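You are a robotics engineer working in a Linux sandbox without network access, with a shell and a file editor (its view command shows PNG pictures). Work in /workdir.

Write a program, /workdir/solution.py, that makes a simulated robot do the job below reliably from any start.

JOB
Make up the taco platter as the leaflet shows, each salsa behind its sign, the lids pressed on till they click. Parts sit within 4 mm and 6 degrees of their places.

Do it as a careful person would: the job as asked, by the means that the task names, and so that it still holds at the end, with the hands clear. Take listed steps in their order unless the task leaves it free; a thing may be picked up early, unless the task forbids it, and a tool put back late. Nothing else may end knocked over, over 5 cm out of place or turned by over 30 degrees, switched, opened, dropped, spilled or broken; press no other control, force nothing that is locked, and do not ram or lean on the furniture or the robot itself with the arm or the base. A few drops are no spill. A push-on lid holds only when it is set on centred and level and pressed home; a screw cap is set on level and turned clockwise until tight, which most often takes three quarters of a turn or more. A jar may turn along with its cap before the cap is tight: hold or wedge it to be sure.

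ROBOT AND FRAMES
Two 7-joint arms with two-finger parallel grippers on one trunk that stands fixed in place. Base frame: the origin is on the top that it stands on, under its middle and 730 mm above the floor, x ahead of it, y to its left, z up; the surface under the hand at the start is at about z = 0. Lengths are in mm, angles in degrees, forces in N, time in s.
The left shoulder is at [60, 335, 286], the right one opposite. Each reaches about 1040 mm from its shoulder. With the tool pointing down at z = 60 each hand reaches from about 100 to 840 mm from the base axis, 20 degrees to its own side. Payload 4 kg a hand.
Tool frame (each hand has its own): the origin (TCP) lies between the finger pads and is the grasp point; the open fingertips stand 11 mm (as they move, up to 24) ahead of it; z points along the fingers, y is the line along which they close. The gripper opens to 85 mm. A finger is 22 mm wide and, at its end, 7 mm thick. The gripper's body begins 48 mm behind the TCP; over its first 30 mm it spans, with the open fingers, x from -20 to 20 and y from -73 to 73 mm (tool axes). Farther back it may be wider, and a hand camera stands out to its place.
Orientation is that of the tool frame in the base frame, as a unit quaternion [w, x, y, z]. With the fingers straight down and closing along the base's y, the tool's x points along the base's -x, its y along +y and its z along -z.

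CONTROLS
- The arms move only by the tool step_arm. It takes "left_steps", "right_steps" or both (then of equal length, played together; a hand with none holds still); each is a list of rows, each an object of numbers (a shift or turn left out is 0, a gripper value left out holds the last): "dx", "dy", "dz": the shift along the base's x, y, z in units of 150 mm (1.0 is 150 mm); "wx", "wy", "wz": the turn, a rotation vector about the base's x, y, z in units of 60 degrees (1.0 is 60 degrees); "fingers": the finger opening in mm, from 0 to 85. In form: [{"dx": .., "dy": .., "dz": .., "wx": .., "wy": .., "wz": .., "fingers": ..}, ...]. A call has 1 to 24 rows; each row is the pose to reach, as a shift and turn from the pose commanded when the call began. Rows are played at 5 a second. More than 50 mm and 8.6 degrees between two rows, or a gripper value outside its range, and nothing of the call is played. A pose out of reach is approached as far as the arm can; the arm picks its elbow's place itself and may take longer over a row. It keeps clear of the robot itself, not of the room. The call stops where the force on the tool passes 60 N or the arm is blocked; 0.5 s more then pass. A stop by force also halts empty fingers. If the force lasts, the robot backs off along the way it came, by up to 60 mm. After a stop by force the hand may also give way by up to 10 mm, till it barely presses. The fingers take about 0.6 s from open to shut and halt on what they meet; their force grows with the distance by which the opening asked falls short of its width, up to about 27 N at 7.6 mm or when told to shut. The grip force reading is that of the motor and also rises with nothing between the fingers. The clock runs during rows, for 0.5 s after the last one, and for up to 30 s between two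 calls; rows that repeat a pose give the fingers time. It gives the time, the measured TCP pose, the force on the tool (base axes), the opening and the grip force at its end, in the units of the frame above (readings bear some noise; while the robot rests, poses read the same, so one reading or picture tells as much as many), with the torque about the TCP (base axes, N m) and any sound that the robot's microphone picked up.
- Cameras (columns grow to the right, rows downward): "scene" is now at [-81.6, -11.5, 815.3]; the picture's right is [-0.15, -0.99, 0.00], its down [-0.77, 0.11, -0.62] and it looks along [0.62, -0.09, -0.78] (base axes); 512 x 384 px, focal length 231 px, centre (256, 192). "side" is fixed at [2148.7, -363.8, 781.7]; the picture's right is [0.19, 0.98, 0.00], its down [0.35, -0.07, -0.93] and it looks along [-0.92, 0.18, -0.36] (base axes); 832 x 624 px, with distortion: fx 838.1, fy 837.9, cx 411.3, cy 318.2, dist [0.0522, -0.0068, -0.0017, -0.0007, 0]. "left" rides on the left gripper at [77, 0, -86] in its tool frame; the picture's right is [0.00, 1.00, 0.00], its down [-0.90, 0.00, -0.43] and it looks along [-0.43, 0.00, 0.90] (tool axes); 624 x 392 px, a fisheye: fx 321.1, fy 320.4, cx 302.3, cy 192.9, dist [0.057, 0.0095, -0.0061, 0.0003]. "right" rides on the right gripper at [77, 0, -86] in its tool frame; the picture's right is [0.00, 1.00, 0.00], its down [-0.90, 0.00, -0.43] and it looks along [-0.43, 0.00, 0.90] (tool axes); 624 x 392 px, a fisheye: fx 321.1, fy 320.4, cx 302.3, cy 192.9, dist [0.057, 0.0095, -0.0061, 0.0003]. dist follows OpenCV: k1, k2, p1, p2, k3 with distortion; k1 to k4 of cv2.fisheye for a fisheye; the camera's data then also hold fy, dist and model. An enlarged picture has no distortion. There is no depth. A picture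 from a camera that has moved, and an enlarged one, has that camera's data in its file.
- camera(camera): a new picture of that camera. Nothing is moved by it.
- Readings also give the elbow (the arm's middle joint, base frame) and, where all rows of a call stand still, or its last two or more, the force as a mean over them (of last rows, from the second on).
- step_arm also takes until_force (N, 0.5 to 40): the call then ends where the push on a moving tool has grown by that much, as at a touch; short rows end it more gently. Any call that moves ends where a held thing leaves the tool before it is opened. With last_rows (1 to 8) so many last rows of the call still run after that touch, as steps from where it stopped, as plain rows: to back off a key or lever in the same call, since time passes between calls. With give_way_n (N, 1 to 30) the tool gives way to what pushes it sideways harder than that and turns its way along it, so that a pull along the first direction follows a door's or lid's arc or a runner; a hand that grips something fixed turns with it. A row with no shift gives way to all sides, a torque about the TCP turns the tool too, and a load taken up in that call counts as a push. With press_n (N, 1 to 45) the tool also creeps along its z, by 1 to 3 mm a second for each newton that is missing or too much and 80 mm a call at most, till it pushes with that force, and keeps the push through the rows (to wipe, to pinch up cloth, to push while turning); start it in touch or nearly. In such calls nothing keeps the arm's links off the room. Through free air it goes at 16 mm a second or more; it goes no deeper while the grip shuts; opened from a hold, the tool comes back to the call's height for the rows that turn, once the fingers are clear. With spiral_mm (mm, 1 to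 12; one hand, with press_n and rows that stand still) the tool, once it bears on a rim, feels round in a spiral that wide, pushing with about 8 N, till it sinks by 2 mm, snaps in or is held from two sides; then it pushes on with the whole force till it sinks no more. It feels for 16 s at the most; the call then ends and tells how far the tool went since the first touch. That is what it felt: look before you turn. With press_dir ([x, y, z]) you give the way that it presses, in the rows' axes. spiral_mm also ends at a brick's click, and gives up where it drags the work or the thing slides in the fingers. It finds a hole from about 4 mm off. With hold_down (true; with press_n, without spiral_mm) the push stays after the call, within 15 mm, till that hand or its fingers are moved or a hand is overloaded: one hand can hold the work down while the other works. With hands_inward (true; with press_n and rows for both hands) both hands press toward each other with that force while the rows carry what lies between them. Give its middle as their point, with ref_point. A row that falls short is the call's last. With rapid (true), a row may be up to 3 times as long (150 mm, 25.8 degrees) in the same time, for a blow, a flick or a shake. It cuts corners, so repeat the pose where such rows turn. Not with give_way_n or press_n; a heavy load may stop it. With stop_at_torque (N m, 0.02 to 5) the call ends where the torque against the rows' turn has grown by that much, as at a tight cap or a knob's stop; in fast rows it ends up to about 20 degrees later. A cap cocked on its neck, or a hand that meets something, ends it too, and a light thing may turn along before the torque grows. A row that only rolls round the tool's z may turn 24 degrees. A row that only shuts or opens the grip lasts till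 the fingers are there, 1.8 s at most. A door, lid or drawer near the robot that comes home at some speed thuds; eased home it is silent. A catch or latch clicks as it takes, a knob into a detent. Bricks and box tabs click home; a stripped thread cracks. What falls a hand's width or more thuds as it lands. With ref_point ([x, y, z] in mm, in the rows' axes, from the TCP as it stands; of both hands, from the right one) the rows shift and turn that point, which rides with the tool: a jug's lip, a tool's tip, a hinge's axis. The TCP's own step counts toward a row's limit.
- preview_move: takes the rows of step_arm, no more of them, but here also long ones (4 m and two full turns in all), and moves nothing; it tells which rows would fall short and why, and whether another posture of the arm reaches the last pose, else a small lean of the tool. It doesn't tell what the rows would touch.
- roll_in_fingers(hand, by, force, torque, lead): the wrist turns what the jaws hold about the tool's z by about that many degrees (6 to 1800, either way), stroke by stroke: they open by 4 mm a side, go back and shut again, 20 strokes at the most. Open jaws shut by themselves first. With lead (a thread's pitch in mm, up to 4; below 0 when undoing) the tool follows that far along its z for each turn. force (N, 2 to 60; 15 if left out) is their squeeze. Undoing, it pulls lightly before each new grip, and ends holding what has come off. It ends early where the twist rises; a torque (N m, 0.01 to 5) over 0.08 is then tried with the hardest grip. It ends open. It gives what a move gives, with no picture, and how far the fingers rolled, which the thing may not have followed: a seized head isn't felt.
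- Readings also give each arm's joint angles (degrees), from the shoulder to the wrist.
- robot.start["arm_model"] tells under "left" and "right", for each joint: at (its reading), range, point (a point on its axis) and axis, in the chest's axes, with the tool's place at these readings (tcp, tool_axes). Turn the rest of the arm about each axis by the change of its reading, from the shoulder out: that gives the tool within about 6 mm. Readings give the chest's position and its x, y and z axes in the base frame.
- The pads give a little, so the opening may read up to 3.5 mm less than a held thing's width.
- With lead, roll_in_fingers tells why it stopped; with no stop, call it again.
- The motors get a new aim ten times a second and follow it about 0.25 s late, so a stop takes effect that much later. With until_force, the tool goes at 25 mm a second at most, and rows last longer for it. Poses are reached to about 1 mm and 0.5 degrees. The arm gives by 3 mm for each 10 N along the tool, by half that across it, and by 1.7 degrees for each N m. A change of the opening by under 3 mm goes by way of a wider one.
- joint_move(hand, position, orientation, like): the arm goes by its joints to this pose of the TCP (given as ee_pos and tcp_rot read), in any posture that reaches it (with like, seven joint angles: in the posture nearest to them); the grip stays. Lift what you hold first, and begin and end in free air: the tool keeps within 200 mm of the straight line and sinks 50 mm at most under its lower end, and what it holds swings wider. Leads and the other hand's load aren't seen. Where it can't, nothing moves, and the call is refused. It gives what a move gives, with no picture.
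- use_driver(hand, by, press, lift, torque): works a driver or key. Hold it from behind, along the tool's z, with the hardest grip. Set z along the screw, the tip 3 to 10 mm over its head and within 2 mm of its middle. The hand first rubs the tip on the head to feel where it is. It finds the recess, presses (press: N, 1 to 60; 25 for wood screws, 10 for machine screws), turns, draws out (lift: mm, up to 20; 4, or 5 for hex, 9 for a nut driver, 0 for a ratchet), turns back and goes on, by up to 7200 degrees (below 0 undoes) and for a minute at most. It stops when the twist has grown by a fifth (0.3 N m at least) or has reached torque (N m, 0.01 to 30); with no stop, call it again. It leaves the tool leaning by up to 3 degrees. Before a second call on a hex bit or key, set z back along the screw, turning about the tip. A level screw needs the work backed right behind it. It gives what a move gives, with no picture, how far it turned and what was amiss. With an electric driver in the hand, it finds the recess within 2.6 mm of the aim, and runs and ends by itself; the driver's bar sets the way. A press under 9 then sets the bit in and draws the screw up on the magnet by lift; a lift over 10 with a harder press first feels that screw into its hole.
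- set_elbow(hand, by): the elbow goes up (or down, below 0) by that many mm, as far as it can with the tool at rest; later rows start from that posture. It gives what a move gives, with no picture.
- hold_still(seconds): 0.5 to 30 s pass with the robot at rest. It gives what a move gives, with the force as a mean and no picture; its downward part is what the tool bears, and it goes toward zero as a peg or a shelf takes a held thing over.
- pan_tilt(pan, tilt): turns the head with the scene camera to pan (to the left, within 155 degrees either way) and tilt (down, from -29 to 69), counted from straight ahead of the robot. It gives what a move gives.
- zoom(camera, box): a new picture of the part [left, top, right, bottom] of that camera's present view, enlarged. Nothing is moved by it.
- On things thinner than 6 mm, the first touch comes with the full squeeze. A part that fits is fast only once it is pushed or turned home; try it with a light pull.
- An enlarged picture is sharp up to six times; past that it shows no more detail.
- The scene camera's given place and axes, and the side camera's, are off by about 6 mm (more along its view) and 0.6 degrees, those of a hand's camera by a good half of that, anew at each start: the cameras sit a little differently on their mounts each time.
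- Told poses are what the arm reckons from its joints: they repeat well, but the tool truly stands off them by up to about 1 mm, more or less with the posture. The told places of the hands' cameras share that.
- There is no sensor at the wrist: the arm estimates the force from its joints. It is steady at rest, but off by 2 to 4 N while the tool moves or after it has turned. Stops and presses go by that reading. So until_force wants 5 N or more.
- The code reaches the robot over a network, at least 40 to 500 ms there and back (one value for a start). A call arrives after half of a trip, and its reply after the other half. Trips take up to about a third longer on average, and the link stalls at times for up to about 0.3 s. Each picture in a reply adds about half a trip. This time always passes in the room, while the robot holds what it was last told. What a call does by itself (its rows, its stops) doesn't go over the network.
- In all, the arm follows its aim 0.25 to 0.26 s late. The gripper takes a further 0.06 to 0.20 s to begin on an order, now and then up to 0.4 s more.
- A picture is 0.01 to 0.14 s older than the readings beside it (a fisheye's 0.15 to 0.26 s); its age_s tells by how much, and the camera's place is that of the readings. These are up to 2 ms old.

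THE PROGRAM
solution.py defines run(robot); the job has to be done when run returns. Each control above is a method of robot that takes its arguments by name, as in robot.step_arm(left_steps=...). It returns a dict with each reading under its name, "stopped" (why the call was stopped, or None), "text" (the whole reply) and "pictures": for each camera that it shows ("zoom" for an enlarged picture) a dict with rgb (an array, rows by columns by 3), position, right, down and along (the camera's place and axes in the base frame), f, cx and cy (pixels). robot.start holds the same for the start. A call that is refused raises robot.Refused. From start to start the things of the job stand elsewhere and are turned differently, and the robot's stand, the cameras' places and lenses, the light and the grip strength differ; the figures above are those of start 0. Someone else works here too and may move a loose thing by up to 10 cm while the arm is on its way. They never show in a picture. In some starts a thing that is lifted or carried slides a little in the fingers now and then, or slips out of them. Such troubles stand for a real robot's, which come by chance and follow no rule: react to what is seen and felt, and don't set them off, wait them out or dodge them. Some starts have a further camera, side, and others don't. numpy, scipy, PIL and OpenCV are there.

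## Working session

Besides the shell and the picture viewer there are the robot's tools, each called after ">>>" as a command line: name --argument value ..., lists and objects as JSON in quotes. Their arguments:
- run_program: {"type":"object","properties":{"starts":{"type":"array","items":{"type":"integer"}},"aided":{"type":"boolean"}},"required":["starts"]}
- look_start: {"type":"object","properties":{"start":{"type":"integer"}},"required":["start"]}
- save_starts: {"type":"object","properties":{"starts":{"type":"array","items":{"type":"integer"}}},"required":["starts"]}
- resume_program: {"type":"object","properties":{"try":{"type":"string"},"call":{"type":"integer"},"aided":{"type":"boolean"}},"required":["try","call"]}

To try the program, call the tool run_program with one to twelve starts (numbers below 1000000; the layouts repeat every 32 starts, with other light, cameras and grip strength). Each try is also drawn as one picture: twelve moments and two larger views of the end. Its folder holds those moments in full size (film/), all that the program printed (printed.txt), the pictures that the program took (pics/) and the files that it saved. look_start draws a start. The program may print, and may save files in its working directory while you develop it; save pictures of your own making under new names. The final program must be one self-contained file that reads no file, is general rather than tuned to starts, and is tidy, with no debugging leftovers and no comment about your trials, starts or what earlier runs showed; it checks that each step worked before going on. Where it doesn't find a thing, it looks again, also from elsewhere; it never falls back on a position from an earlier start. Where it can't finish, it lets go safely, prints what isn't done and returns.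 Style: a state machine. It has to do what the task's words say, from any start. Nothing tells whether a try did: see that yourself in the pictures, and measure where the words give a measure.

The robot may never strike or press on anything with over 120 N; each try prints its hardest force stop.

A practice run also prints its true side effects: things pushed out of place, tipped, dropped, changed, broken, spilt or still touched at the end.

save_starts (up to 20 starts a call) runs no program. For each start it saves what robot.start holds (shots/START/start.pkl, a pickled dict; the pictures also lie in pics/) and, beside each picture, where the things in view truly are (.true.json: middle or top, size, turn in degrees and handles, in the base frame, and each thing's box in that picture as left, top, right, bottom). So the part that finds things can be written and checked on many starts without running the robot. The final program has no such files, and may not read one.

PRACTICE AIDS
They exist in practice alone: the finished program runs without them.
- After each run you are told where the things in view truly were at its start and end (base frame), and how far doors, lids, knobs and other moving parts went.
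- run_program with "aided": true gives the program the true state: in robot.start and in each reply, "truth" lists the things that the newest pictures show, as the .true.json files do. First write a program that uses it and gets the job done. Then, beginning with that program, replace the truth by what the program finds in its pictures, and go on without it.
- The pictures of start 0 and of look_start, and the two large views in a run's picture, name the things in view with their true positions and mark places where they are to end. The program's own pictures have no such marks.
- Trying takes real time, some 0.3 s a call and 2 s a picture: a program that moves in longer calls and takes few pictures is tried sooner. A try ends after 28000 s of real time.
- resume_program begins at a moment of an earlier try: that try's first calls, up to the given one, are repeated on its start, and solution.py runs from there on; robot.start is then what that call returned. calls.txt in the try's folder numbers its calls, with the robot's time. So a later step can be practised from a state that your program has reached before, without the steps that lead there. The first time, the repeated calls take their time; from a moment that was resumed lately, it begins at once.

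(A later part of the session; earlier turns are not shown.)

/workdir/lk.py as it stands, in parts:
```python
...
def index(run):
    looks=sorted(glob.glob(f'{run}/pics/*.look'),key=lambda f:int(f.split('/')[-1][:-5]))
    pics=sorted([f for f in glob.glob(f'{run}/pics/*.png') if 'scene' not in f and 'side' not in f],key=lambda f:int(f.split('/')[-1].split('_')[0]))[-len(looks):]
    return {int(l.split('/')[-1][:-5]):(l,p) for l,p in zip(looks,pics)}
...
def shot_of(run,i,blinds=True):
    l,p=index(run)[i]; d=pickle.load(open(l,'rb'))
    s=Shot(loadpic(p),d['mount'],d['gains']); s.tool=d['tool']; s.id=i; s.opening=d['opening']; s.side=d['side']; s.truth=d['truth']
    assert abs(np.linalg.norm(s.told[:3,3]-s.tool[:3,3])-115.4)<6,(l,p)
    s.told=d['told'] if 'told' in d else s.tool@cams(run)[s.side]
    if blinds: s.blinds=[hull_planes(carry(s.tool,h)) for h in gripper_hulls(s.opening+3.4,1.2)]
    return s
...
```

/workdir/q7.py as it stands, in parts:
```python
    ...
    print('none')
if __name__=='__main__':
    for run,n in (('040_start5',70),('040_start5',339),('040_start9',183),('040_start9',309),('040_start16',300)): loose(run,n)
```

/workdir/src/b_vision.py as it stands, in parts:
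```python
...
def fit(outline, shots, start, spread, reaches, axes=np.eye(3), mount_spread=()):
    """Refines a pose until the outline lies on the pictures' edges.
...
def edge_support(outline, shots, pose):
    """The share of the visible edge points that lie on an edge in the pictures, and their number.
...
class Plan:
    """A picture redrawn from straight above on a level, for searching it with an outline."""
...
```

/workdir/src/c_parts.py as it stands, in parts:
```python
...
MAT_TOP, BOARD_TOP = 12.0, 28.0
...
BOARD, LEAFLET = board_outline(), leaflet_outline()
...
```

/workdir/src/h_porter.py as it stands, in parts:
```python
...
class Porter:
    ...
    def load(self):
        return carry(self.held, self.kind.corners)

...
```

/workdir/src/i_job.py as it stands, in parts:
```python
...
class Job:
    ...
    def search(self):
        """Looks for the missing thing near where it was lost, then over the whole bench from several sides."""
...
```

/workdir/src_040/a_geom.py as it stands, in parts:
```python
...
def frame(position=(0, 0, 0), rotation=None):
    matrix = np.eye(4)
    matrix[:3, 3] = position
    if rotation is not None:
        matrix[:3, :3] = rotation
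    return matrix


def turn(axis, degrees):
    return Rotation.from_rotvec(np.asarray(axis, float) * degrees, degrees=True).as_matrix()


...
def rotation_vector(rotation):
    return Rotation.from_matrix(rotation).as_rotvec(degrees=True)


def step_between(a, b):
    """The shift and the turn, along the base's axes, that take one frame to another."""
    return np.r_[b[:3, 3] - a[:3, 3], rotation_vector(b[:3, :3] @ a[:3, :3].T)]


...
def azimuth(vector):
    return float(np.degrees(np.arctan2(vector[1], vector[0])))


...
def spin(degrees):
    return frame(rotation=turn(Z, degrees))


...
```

```bash
cd /workdir && cat src/d_arm.py | sed -n 1,269p; cat geofit.py | head -30; cat harness.py | head -80
```

```text
# ---------------------------------------------------------------- arms and hand cameras

UPPER_ARM, FOREARM, WRIST_TO_TCP = 420.8, 314.4, 309.5
DOWN = np.diag([1.0, -1.0, -1.0])
ROW_UNITS = np.array([150.0] * 3 + [60.0] * 3)


class Setback(Exception):
    """A step did not go as planned; the robot is safe and may try again."""


def tip_depth(opening):
    """How far the fingertips stand ahead of the TCP at an opening."""
    return 11.0 + np.sqrt(57.5 ** 2 - (opening / 2 - 5.5) ** 2) - 44.0


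def aimed(yaw, lean=0.0):
    """The tool pointing down with its camera toward `yaw`, its fingers leaning that way by `lean`."""
    return turn(Z, yaw) @ turn(Y, -lean) @ DOWN


def lean_and_yaw(rotation):
    """Splits a tool's rotation into a lean (a rotation vector in the yawed frame) and a yaw."""
    lean = turn_between(-Z, rotation[:, 2])
    yaw = azimuth(lean.T @ rotation[:, 0])
    return rotation_vector(lean) @ turn(Z, yaw), yaw


def gripper_hulls(opening, margin):
    """The corners of the gripper's convex pieces in the tool frame; sections list (y, z, half of x)."""
    tip, y = tip_depth(opening), opening / 2
    pad = [(y, tip, 11), (y + 7.5, tip, 11), (y + 14, tip - 20, 11), (y + 15, tip - 38, 14), (y, tip - 38, 11)]
    inner = [(y + 2, tip - 38, 19), (y + 16, tip - 36, 19), (20, -68, 19), (6, -68, 19)]
    outer = [(y + 12, tip - 38, 14), (y + 30, tip - 47, 14), (71, -66, 14), (40, -70, 14)]
    palm = [(0, -50, 20), (30, -58, 20), (45, -75, 30), (0, -66, 36), (0, -75, 36)]
    hulls = [np.array([(end * half, side * a, b) for a, b, half in section for end in (-1, 1)])
             for side in (-1, 1) for section in (pad, inner, outer, palm)]
    return [hull + margin * np.sign(hull - hull.mean(0)) for hull in hulls]


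def gripper_balls(opening):
    """Balls (x, y, z, radius) in the tool frame that stand for the fingers, hand, camera and wrist."""
    tip = tip_depth(opening)
    section = [(1, 1, 1), (6.5, 1, 1), (4, 9, 4), (5, 16, 4), (9, 24, 5), (9, 33, 6), (22, 50, 8)]
    balls = [(x * (11 - radius + 4 * (back > 30)), side * (opening / 2 + y), tip - back, radius)
             for y, back, radius in section for x in (-1, 0, 1) for side in (-1, 1)]
    balls += [(0, y, z, 20) for y in (-53, -20, 20, 53) for z in (-68, -90)]
    balls += [(0, 0, z, 46) for z in (-112, -150, -190, -230, -270, -310)]
    balls += [(x, y, -104, 20) for x in (50, 82) for y in (-28, 0, 28)]
    return np.array(balls, float)


class Rig:
    """The robot with its latest readings, and the sounds heard since they were last cleared."""

    def __init__(self, robot):
        self.robot = robot
        self.readings, self.sounds = dict(robot.start), ""
        self.hands = {side: Hand(self, side) for side in ("left", "right")}

    def call(self, control, **arguments):
        try:
            reply = getattr(self.robot, control)(**arguments)
        except self.robot.Refused as refusal:
            raise Setback(f"{control} was refused: {refusal}") from refusal
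        self.readings.update(reply)
        self.sounds += str(reply.get("heard") or "")
        return reply


class Hand:
    """One arm with its gripper and its camera. `offset` makes its readings agree with the other arm's."""

    def __init__(self, rig, side):
        self.rig, self.side = rig, side
        self.outward = 1.0 if side == "left" else -1.0
        start = rig.robot.start
        self.shoulder = np.array(start["chest position"]) + start["arm_model"][side]["point"][1]
        self.offset = np.zeros(3)
        self.lens = Shot(start["pictures"][side])
        self.camera_in_tool = inverse(self.tool) @ self.lens.told
        self.mount = np.eye(4)
        self.gains = np.ones(3)
        self.aim = self.tool

    def reading(self, name):
        return self.rig.readings[f"{self.side}_{name}"]

    @property
    def tool(self):
        w, x, y, z = self.reading("tcp_rot")
        return frame(self.reading("ee_pos") + self.offset, Rotation.from_quat([x, y, z, w]).as_matrix())

    @property
    def opening(self):
        return float(self.reading("width"))

    @property
    def force(self):
        return np.array(self.reading("wrist_force"), float)

    # -- posture

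    def joints_at(self, tool):
        """The elbow and the wrist for a tool pose, with the elbow as high as it goes."""
        wrist = tool[:3, 3] - WRIST_TO_TCP * tool[:3, 2]
        line = wrist - self.shoulder
        span = np.clip(np.linalg.norm(line), 120.0, UPPER_ARM + FOREARM - 0.1)
        along = (UPPER_ARM ** 2 - FOREARM ** 2 + span ** 2) / (2 * span)
        up = unit(Z - unit(line) * unit(line)[2])
        return self.shoulder + unit(line) * along + up * np.sqrt(max(UPPER_ARM ** 2 - along ** 2, 0)), wrist

    def bearing(self, tool):
        return azimuth(tool[:3, 3] - WRIST_TO_TCP * tool[:3, 2] - self.shoulder)

    def twist(self, tool):
        """The tool's yaw from the way that the arm points; the last joint ends near 180 either way."""
        return wrapped(lean_and_yaw(tool[:3, :3])[1] - self.bearing(tool))

    def strain(self, tool):
        """Zero for an easy posture, above 1 for one that the arm cannot be trusted to take."""
        elbow, wrist = self.joints_at(tool)
        span = np.linalg.norm(wrist - self.shoulder)
        bend = angle_between(wrist - elbow, tool[:3, 2])
        across = max(-self.outward * (0.4 * tool[1, 3] + 0.6 * wrist[1]), -self.outward * tool[1, 3] - 50)
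        stretch = np.interp(span, (0, 257, 279, 335, 672, 710, 728, 1148), (7, 1, 0.9, 0, 0, 0.9, 1, 11))
        return max(stretch, (bend - 98) / 14, (abs(self.twist(tool)) - 125) / 43, (across - 140) / 70)

    def arm_balls(self, tool):
        """Balls that stand for the links, and for the housings that bulge along the axes of the elbow and the wrist."""
        elbow, wrist = self.joints_at(tool)
        links = [np.linspace(self.shoulder, elbow, 5)[2:], np.linspace(elbow, wrist, 7)[1:]]
        housings = [joint + side * unit(np.cross(wrist - elbow, limb))
                    for joint, limb in ((elbow, elbow - self.shoulder), (wrist, tool[:3, 2])) for side in (-23, 23)]
        return np.column_stack([np.vstack(links + housings), np.full(13, 58.0)])

    def slope(self, tool):
        """How far the upper arm leans forward; near zero, the shoulder's two upright joints wind against each other."""
        upper = self.joints_at(tool)[0] - self.shoulder
        return float(np.degrees(np.arctan2(upper @ heading(self.bearing(tool)), upper[2])))

    @property
    def wound(self):
        joints = self.reading("joint angles")
        return abs(joints[2]) > 62 or abs(joints[4]) > 100

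    def lift_elbow(self):
        if np.linalg.norm(self.joints_at(self.tool)[0] - self.reading("elbow")) > 65:
            self.rig.call("set_elbow", hand=self.side, by=150)
            self.aim = self.tool

    def raised(self, bearing, reach):
        """The tool as it is turned now, high over the bench with the wrist at a bearing and a reach from the shoulder."""
        rotation = turn(Z, bearing - self.bearing(self.tool)) @ self.tool[:3, :3]
        position = self.shoulder + reach * heading(bearing) + WRIST_TO_TCP * rotation[:, 2]
        return frame((*position[:2], 370.0), rotation)

    def unwind(self, goal):
        """Goes by the joints to a pose, into the plain posture there."""
        like = [-self.outward * self.bearing(goal), self.slope(goal), 0, 95, 0, 70, -self.outward * self.twist(goal)]
        x, y, z, w = Rotation.from_matrix(goal[:3, :3]).as_quat()
        self.rig.call("joint_move", hand=self.side, position=[float(v) for v in goal[:3, 3]],
                      orientation=[float(v) for v in (w, x, y, z)], like=[float(v) for v in like])
        self.aim = self.tool

    # -- moving

    def between(self, start, goal, pace=40.0, swing=7.5, twist=None):
        """Poses from after `start` to `goal`; the yaw goes the way round that the last joint allows."""
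        (lean_a, yaw_a), (lean_b, yaw_b) = lean_and_yaw(start[:3, :3]), lean_and_yaw(goal[:3, :3])
        twist = self.twist(start) if twist is None else twist
        yaw = self.twist(goal) - twist + wrapped(self.bearing(goal) - self.bearing(start))
        if abs(wrapped(yaw_b - yaw_a)) < 6:
            yaw = wrapped(yaw_b - yaw_a)
        shift = goal[:3, 3] - start[:3, 3]
        count = int(max(np.linalg.norm(shift) / pace, (abs(yaw) + np.linalg.norm(lean_b - lean_a)) / swing)) + 1
        return [frame(start[:3, 3] + t * shift, turn(Z, yaw_a + t * yaw) @ turn(lean_a + t * (lean_b - lean_a), 1.0) @ DOWN)
                for t in np.arange(1, count + 1) / count]

    def through(self, waypoints, pace=40.0):
        """Poses from where the tool is, through the waypoints."""
        poses = [self.tool]
        joint = -self.outward * self.reading("joint angles")[6]
        twist = joint + wrapped(self.twist(self.tool) - joint)
        for goal in waypoints:
            start = poses[-1]
            poses += [start] * (len(poses) > 1) + self.between(start, goal, pace, twist=twist)
            same_yaw = abs(wrapped(self.twist(goal) - twist)) < 6
            twist = twist + wrapped(self.twist(goal) - twist) if same_yaw else self.twist(goal)
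        return poses[1:]

    def play(self, poses, fingers=None, rest=1, **options):
        """Plays poses as rows; returns the last reply, which tells of any stop.

        Rows count from the commanded pose, which `aim` follows. The arm settles up to 1 mm off
        that pose by chance, so the measured pose only draws `aim` a little toward itself.
        """
        poses = list(poses) + [poses[-1]] * rest
        while poses:
            batch, poses = poses[:22], poses[22:]
            rows = [dict(zip(("dx", "dy", "dz", "wx", "wy", "wz"), map(float, step_between(self.aim, pose) / ROW_UNITS)))
                    for pose in batch]
            if fingers is not None:
                rows = [dict(row, fingers=float(np.clip(fingers, 0, 85))) for row in rows]
            reply = self.rig.call("step_arm", **{f"{self.side}_steps": rows}, **options)
            miss = step_between(batch[-1], self.tool)
            if reply["stopped"] or np.abs(miss).max() > 6:
                self.aim = batch[-1] if options and not reply["stopped"] else self.tool
                break
            self.aim = stepped(batch[-1], 0.3 * miss)
        return reply

    def run(self, poses, fingers=None):
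        stopped = self.play(poses, fingers)["stopped"]
        if stopped:
            raise Setback(f"the {self.side} arm was stopped ({stopped})")
        self.confirm(poses[-1])

    def move(self, *waypoints, fingers=None, pace=40.0):
        self.run(self.through(waypoints, pace), fingers)

    def confirm(self, goal):
        if np.abs(step_between(goal, self.tool)).max() > 6:
            raise Setback(f"the {self.side} arm fell short")

    def trim(self, goal, within=0.5):
        """Repeats a move until the tool has settled close to the pose."""
        for _ in range(3):
            miss = step_between(goal, self.tool)
            if np.abs(miss[:2]).max() < within and abs(miss[2]) < 1.5 * within and np.abs(miss[3:]).max() < 0.6 * within:
                break
            self.move(goal)

    def feel(self, force, *legs):
        """Goes gently by (pose, pace) legs until something is met, and ends barely pressing on it."""
        poses = [self.tool]
        for goal, pace in legs:
            poses += self.between(poses[-1], goal, pace)
        stopped = self.play(poses[1:], until_force=force)["stopped"]
        if not stopped and np.linalg.norm(step_between(poses[-1], self.tool)[:3]) > 3:
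            self.play([self.tool])

    def set_fingers(self, opening):
        return self.play([self.aim], opening, rest=0)

    # -- seeing

    def viewpoint(self, target, distance, yaw, lean=0.0, above=9.0):
        """The tool pose from which the camera sees a point `above` degrees over the picture's middle."""
        rotation = aimed(yaw, lean)
        sight = self.camera_in_tool[:3, :3] @ turn(X, above) @ Z
        return frame(target - rotation @ (self.camera_in_tool[:3, 3] + distance * sight), rotation)

    def look(self, points=None):
        """A picture: enlarged to hold the points, or the camera's whole view."""
        if points is None:
            picture = self.rig.call("camera", camera=self.side)["pictures"][self.side]
        else:
            pixels = self.lens.pixels(carry(inverse(self.tool @ self.camera_in_tool @ self.mount), points))
            low = np.clip(pixels.min(0) - 3, 0, self.lens.size - 40)
            high = np.clip(pixels.max(0) + 3, low + 40, self.lens.size)
            picture = self.rig.call("zoom", camera=self.side, box=[int(v) for v in np.r_[low, high]])["pictures"]["zoom"]
        shot = Shot(picture, self.mount, self.gains)
        shot.tool = frame(self.tool[:3, 3], shot.told[:3, :3] @ self.camera_in_tool[:3, :3].T)
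        shot.told = shot.tool @ self.camera_in_tool
        shot.blinds = [hull_planes(carry(shot.tool, hull)) for hull in gripper_hulls(self.opening + 3.4, 1.2)]
        return shot
import glob,sys,pickle
from devlib import loadpic
for f in sorted(glob.glob('/workdir/src/[a-z]_*.py')): exec(compile(open(f).read(),f,'exec'))
def draw(shot,outline,pose,scale=1,color=(255,0,255),img=None):
    img=shot.rgb.astype(np.uint8)[:,:,::-1].copy() if img is None else img
    idx=outline.showing(carry(inverse(pose),shot.camera[:3,3]))
    W=carry(pose,outline.point[idx])
    for pl in shot.blinds: W=W[~hidden_by(pl,shot.camera[:3,3],W)]
    for u in shot.project(W):
        if np.all(np.abs(u)<3000): cv2.circle(img,tuple(int(v) for v in np.round(u*8)),10,color,-1,cv2.LINE_AA,3)
    return img
def geofit(build,par,free,shots,reaches,verbose=True,cutmin=0.25):
    """build(par)->(outline, posefn(shot), mountfn(shot)); free: name->sigma"""
    names=list(free); p0=dict(par); par=dict(par)
    for reach in reaches:
        o,posef,mountf=build(par); C=[]
        for s in shots:
            s.mount=mountf(s); C.append(find_edges(s,o,posef(s),reach))
        def res(b):
            o,posef,mountf=b; out=[]
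            for s,(i,f,n,c) in zip(shots,C):
                out.append(np.sum((s.pixels(carry(inverse(s.told@mountf(s))@posef(s),o.point[i]))-f)*n,1))
            return np.concatenate(out)
        con=np.concatenate([c[3] for c in C]); w0=con**2/(con**2+8**2)
        r0=res(build(par)); J=[]
        for k in names:
            q=dict(par); q[k]+=0.02; J.append((res(build(q))-r0)/0.02)
        J=np.array(J).T; d=np.zeros(len(names)); S=np.array([free[k] for k in names]); off=np.array([par[k]-p0[k] for k in names])
        for it in range(8):
            r=r0+J@d; cut=max(cutmin,reach*0.35); w=w0/(1+(r/cut)**2)**2/0.5**2
# ---- dev harness (never in the final program)
import pickle, time, glob, os, io, sys
np.set_printoptions(suppress=True,precision=2,linewidth=220)
_kk=lambda k:(k.name+('F'+'%d'%k.width*(k.round or k.width==60) if isinstance(k,Fallen) else ''),k.colour)
_KINDS={_kk(k):k for k in [k for k,_ in KIT]+FALLEN}
_DEV={'n':0,'k':0}
def _reduce(self): return (_mk,(type(self).__name__,),self.__dict__)
def _key(r): return '%.1f_%.1f_%.1f'%(r['t'],r['left_ee_pos'][0],r['right_ee_pos'][1])
def _freeze(o,seen):
    if isinstance(o,Kind): return ('K',*_kk(o))
    if o is _DEV['robot']: return ('R',)
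    if isinstance(o,Shot): o._blurred={}
    if type(o).__name__ in globals() and type(o) is globals()[type(o).__name__] and hasattr(o,'__dict__') and not isinstance(o,(type,Exception)):
        if hasattr(type(o),'__members__'): return ('E',type(o).__name__,o.name)
        if id(o) in seen: return ('ref',id(o))
        seen.add(id(o)); return ('O',type(o).__name__,id(o),{k:_freeze(v,seen) for k,v in o.__dict__.items() if k not in('pictures',)})
    if isinstance(o,dict): return ('D',type(o).__name__,[(_freeze(k,seen),_freeze(v,seen)) for k,v in o.items() if k not in ('pictures','truth')])
    if isinstance(o,(list,tuple,set)): return ('L',type(o).__name__,[_freeze(v,seen) for v in o])
    if callable(o) or isinstance(o,Exception): return ('V',None)
    return ('V',o)
def _thaw(f,made):
    if f[0]=='K': return _KINDS[f[1],f[2]]
    if f[0]=='R': return _DEV['robot']
    if f[0]=='E': return globals()[f[1]][f[2]]
    if f[0]=='ref': return made[f[1]]
    if f[0]=='O':
        o=made[f[2]]=object.__new__(globals()[f[1]]); o.__dict__.update({k:_thaw(v,made) for k,v in f[3].items()}); return o
    if f[0]=='D':
        import collections
        return (collections.Counter if f[1]=='Counter' else dict)({_thaw(k,made):_thaw(v,made) for k,v in f[2]})
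    if f[0]=='L': return {'list':list,'tuple':tuple,'set':set}[f[1]](_thaw(v,made) for v in f[2])
    return f[1]
def checkpoint(obj,rig,label=''):
    pickle.dump((_DEV['n'],_freeze(obj,set())),open('ck_%s.pkl'%_key(rig.readings),'wb')); print('== ck call',_DEV['n'],'t',round(rig.readings['t']),label,flush=True)
def restore(robot):
    _DEV['robot']=robot
    if robot.start['t']<0.5: return None
    me=np.array([float(v) for v in _key(robot.start).split('_')])
    c=sorted((round(float(np.abs(np.array([float(v) for v in f.split('ck_')[1][:-4].split('_')])-me).sum()),1),-os.path.getmtime(f),f) for f in glob.glob('/workdir/runs/*/ck_*.pkl'))
    fs=[c[0][2]]; print('restored',c[0][0],fs[0],me)
    _DEV['n'],f=pickle.load(open(fs[-1],'rb')); return _thaw(f,{})
_call=Rig.call
def _logged(self,control,**a):
    try: r=_call(self,control,**a)
    except Exception as e: dbg('  refused',control,e); raise
    _DEV['n']+=1
    if r.get('truth'): _DEV['truth']=r['truth']
    if control not in('zoom','camera'):
        side=a.get('hand') or ('left' if 'left_steps' in a else 'right')
        extra=[l for l in r['text'].splitlines() if any(w in l.lower() for w in('sound','click','thud','crack','heard'))]
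        with open('log.txt','a') as f: print(_DEV['n'],round(r.get('t',0),1),control,side[0],len(a.get(side+'_steps',())),{k:v for k,v in a.items() if 'steps' not in k and k not in('position','orientation','like','hand')},r.get(side+'_ee_pos'),'F',r.get(side+'_wrist_force'),'w',r.get(side+'_width'),r.get(side+'_finger_force'),'elb',np.round(r.get(side+'_elbow',0)),'j',np.round(r.get(side+'_joint angles',0)),r['stopped'],extra,file=f)
        if control=='joint_move': dbg('  unwound',_DEV['n'],np.round(r.get(side+'_joint angles',0)))
        if r['stopped'] and 'until_force' not in a or r.get('heard'): dbg('  call',_DEV['n'],r['stopped'],r.get('heard'))
    return r
Rig.call=_logged
_look=Hand.look
def _looked(self,points=None):
    s=_look(self,points); s.id=_DEV['n']
    pickle.dump(dict(side=self.side,tool=s.tool,told=s.told.copy(),opening=self.opening,mount=self.mount.copy(),gains=self.gains,joints=self.reading('joint angles'),elbow=self.reading('elbow'),truth=_DEV.get('truth')),open('pics/%03d.look'%s.id if os.path.isdir('pics') else 'look%03d.look'%s.id,'wb')); return s
Hand.look=_looked
def mark(shot,outline,pose,color=(255,0,255)):
    imgs=_DEV.setdefault('imgs',{})
    if shot.id not in imgs:
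        if len(imgs)>6: imgs.pop(min(imgs))
        imgs[shot.id]=np.clip(shot.rgb,0,255).astype(np.uint8)[:,:,::-1].copy()
    img=imgs[shot.id]; W=carry(pose,outline.point[outline.showing(carry(inverse(pose),shot.camera[:3,3]))])
    if len(W): W=W[unblocked(shot,W)]
    for u in shot.project(W): cv2.circle(img,tuple(int(v) for v in np.round(u*8)),9,color,-1,cv2.LINE_AA,3)
    cv2.imwrite('m%04d.jpg'%shot.id,img,[1,90])
def six(m): return np.r_[m[:3,3],rotation_vector(m[:3,:3])]
def vs_truth(thing):
    T=_DEV.get('truth') or []
    if not T or thing.kind is LID: return ''
    t=min(T,key=lambda t:np.linalg.norm(np.array(t['centre'])-thing.middle))
    return 'truth %s d=%s tilt %.1f/%s'%(t['name'],(thing.middle-t['centre']).round(1),thing.tilt,t['tilt'])
```

```bash
cd /workdir && grep -n "BOARD\b" src/c_parts.py | head; sed -n '/^def board_outline/,/^BOARD /p' src/c_parts.py | head -50; cat > k1.py <<'EOF'
from lk import *
import sys
def calib(run,h,verbose=True):
    ids=sorted(index(run))[4*h:4*h+4]
    shots=[shot_of(run,i) for i in ids]
    mount=np.eye(4)
    for s in shots: s.mount=mount
    T=[t for s in shots for t in (s.truth or []) if 'board' in t['name']]
    b0=pickle.load(open(sorted(glob.glob(run+'/pics/*.meas')+glob.glob(run+'/*.meas'))[0],'rb'))[4] if 0 else None
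    return ids,shots,mount,T
if __name__=='__main__':
    run=sys.argv[1]
    for h in (0,1):
        ids,shots,mount,T=calib(run,h)
        print(ids,[s.side for s in shots],T[0] if T else None)
        true=frame(np.r_[T[0]['centre'][:2],28],turn(Z,T[0].get('turn',0)))
        for k,shot in enumerate(shots):
            mount[:]=np.eye(4)
            plan=Plan(shot,true[:3,3],220.0,BOARD_TOP)
            for sc,_,start in itertools.islice(plan.search(BOARD,[spin(azimuth(true[:3,0])+k) for k in range(-4,5)],30),1):
                board=fit(BOARD,shots,start,(8,8,0.1,0.02,0.02,2),(8,6,5,4,3,2,2,1.2,1,0.8),mount_spread=(3,3,3,.4,.4,.4))
                print(k,'%.2f'%sc,'start',step_between(true,start),'board',step_between(true,board),'mount',np.r_[mount[:3,3],rotation_vector(mount[:3,:3])],edge_support(BOARD,shots,board),[round(edge_support(BOARD,[s],board)[0],2) for s in shots])
EOF
python k1.py runs/043_start19; python k1.py runs/042_start147
```

```text
341:BOARD, LEAFLET = board_outline(), leaflet_outline()
def board_outline():
    """The origin is the middle of the board's top; x runs toward the sign slots."""
    shape = Outline()
    steel, wood = (-0.5, 0, 1), (1, 0, -1)
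    for x, y in RINGS:
        shape.circle((x, y, 7), 25.0, 36, tint=steel)
        shape.circle((x, y, 7), 20.2, 36, inward=(1, 0), tint=steel)
    for (x, y), half in ((RACK_AT, RACK_PINS), (RAIL_AT, RAIL_PINS)):
        for side in (-1, 1):
            shape.circle((x, y + side * half, PIN_HEIGHT), 2.46, 20, tint=Z)
    for side in (-1, 1):
        shape.line((side * 109.6, -165, -2.2), (side * 109.6, 165, -2.2), 30, 0.2 * Z - side * X, inward=-side * X, tint=wood)
        shape.line((-105, side * 169.6, -2.2), (105, side * 169.6, -2.2), 24, 0.2 * Z - side * Y, inward=-side * Y, tint=wood)
        for y in STATIONS:
            x = SLOT_X + side * 2.27
            shape.line((x, y - 25, SLOT_HEIGHT), (x, y + 25, SLOT_HEIGHT), 12, inward=side * X, tint=X)
            x = SLOT_X + side * 6.13
            shape.line((x, y - 25, SLOT_HEIGHT), (x, y + 25, SLOT_HEIGHT), 8, side * X, inward=-side * X, tint=X)
            end = y + side * 26.3
            shape.line((SLOT_X - 1.8, end, SLOT_HEIGHT), (SLOT_X + 1.8, end, SLOT_HEIGHT), 4, inward=side * Y, tint=X)
    for y in STATIONS:
        shape.solid(box_corners((SLOT_X - 6, SLOT_X + 6), (y - 30, y + 30), (0, SLOT_HEIGHT - 0.5)))
    return shape


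def leaflet_outline():
    """The origin is the middle of the card's lower edge; x is the way that it faces, z runs up it."""
    shape = Outline()
    for side in (-1, 1):
        shape.line((0, side * 210, 5), (0, side * 210, 290), 24, X, inward=-side * Y, tint=BRIGHT)
    shape.line((0, -205, 0), (0, 205, 0), 36, X, inward=Z, tint=BRIGHT)
    (y0, y1), (z0, z1) = PLAN_VIEW
    for y, side in ((y0, 1), (y1, -1)):
        shape.line((0, y, z0), (0, y, z1), 12, X, inward=side * Y, tint=DARK)
    for z, side in ((z0, 1), (z1, -1)):
        shape.line((0, y0, z), (0, y1, z), 16, X, inward=side * Z, tint=DARK)
    return shape


# The leaflet's drawing "from above": its extent in y and z, and the middles of its four cups.
PLAN_VIEW = ((47.0, 153.5), (11.5, 80.0))
DRAWN_CUPS = [(0.0, 100.2 + 0.313 * y, 29.5) for y in STATIONS]
LEAFLET_LEAN = 30.0


class Kind:
    """What all things of one kind share. The origin is the middle of the underside.

    They are gripped along their y, `width` across, with the pads about one of `grip_at` and the
    fingertips down to `floor`; `squeeze` is how much less than that width the fingers are asked for.
[9, 11, 14, 17] ['left', 'left', 'left', 'left'] {'name': 'serving board', 'centre': [615.0, -75.0, 28.0], 'size': [340.0, 220.0, 32.0], 'yaw': 90.0, 'tilt': 0, 'foot_top_z': [12.0, 44.0]}
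0 0.59 start [-1.  5.  0.  0.  0.  0.] board [ 0.48  0.5  -0.    0.   -0.    0.15] mount [-3.22 -3.17 -5.64 -0.14 -0.02 -0.17] (0.9651583405083005, 1654) [0.95, 0.97, 0.97, 0.93]
1 0.58 start [-4.  2.  0.  0.  0.  0.] board [ 0.46  0.49 -0.    0.   -0.    0.15] mount [-3.21 -3.17 -5.63 -0.14 -0.02 -0.17] (0.9651951533496902, 1654) [0.95, 0.97, 0.98, 0.93]
2 0.63 start [-4. -4.  0.  0.  0.  0.] board [ 0.45  0.46 -0.    0.   -0.    0.14] mount [-3.19 -3.16 -5.63 -0.14 -0.02 -0.16] (0.9651801765357414, 1654) [0.95, 0.97, 0.98, 0.93]
3 0.60 start [ 2. -4.  0.  0.  0.  0.] board [ 0.47  0.48 -0.    0.   -0.    0.15] mount [-3.2  -3.17 -5.63 -0.14 -0.02 -0.17] (0.9651900894292883, 1654) [0.95, 0.97, 0.97, 0.93]
[20, 22, 24, 26] ['right', 'right', 'right', 'right'] {'name': 'serving board', 'centre': [615.0, -75.0, 28.0], 'size': [340.0, 220.0, 32.0], 'yaw': 90.0, 'tilt': 0, 'foot_top_z': [12.0, 44.0]}
0 0.54 start [-1.  5.  0.  0.  0.  0.] board [ 0.12  0.43  0.01  0.01 -0.    0.16] mount [ 1.49  0.2   6.13 -0.12  0.03 -0.01] (0.972832846768963, 1480) [0.91, 0.9, 0.96, 0.96]
1 0.42 start [2. 5. 0. 0. 0. 0.] board [ 0.13  0.43  0.01  0.01 -0.    0.16] mount [ 1.49  0.19  6.13 -0.12  0.02 -0.01] (0.9728896152288469, 1480) [0.91, 0.91, 0.96, 0.96]
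2 0.54 start [5. 5. 0. 0. 0. 0.] board [ 0.14  0.42  0.01  0.01 -0.    0.15] mount [ 1.49  0.2   6.13 -0.12  0.02 -0.01] (0.9730396276987578, 1480) [0.91, 0.91, 0.96, 0.96]
3 0.39 start [8. 2. 0. 0. 0. 0.] board [ 0.16  0.4   0.01  0.01 -0.    0.15] mount [ 1.51  0.19  6.13 -0.12  0.02 -0.  ] (0.9730499821243321, 1480) [0.9, 0.92, 0.96, 0.96]
[9, 11, 13, 15] ['left', 'left', 'left', 'left'] {'name': 'serving board', 'centre': [615.0, -75.0, 28.0], 'size': [340.0, 220.0, 32.0], 'yaw': 90.0, 'tilt': 0, 'foot_top_z': [12.0, 44.0]}
0 0.55 start [ 2. -1.  0.  0.  0.  1.] board [ 0.34  0.1  -0.01 -0.01 -0.   -0.04] mount [ 2.27  2.21 -5.62 -0.08  0.25  0.03] (0.9715354650858631, 1632) [0.95, 0.95, 0.97, 0.94]
1 0.54 start [ 5. -4.  0.  0.  0.  1.] board [ 0.34  0.1  -0.01 -0.01 -0.   -0.04] mount [ 2.28  2.21 -5.62 -0.08  0.25  0.03] (0.9715380745571862, 1632) [0.95, 0.95, 0.97, 0.94]
2 0.64 start [2. 2. 0. 0. 0. 0.] board [ 0.34  0.1  -0.01 -0.01 -0.   -0.04] mount [ 2.27  2.2  -5.62 -0.08  0.25  0.03] (0.9715600157766409, 1632) [0.95, 0.95, 0.97, 0.94]
3 0.61 start [-4.  5.  0.  0.  0.  0.] board [ 0.32  0.1  -0.01 -0.01 -0.   -0.05] mount [ 2.26  2.2  -5.62 -0.08  0.25  0.03] (0.9715612422723346, 1632) [0.95, 0.94, 0.97, 0.94]
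[18, 20, 22, 24] ['right', 'right', 'right', 'right'] {'name': 'serving board', 'centre': [615.0, -75.0, 28.0], 'size': [340.0, 220.0, 32.0], 'yaw': 90.0, 'tilt': 0, 'foot_top_z': [12.0, 44.0]}
0 0.58 start [-4. -7.  0.  0.  0.  1.] board [-0.13  0.86 -0.01  0.    0.01  0.13] mount [ 1.82  3.29 -7.81  0.09  0.16 -0.03] (0.9779723459517891, 1480) [0.9, 0.92, 0.66, 0.97]
1 0.44 start [-4.  2.  0.  0.  0. -1.] board [-0.12  0.86 -0.01  0.    0.01  0.13] mount [ 1.82  3.3  -7.81  0.09  0.16 -0.03] (0.977983969374138, 1480) [0.91, 0.92, 0.66, 0.98]
2 0.59 start [-1.  2.  0.  0.  0.  0.] board [-0.12  0.87 -0.01  0.    0.01  0.13] mount [ 1.81  3.29 -7.81  0.09  0.16 -0.03] (0.9779524599318111, 1480) [0.91, 0.92, 0.66, 0.98]
3 0.37 start [ 2. -1.  0.  0.  0.  0.] board [-0.11  0.86 -0.01  0.    0.01  0.13] mount [ 1.83  3.29 -7.81  0.09  0.16 -0.03] (0.9779505837512267, 1480) [0.9, 0.91, 0.66, 0.98]
```

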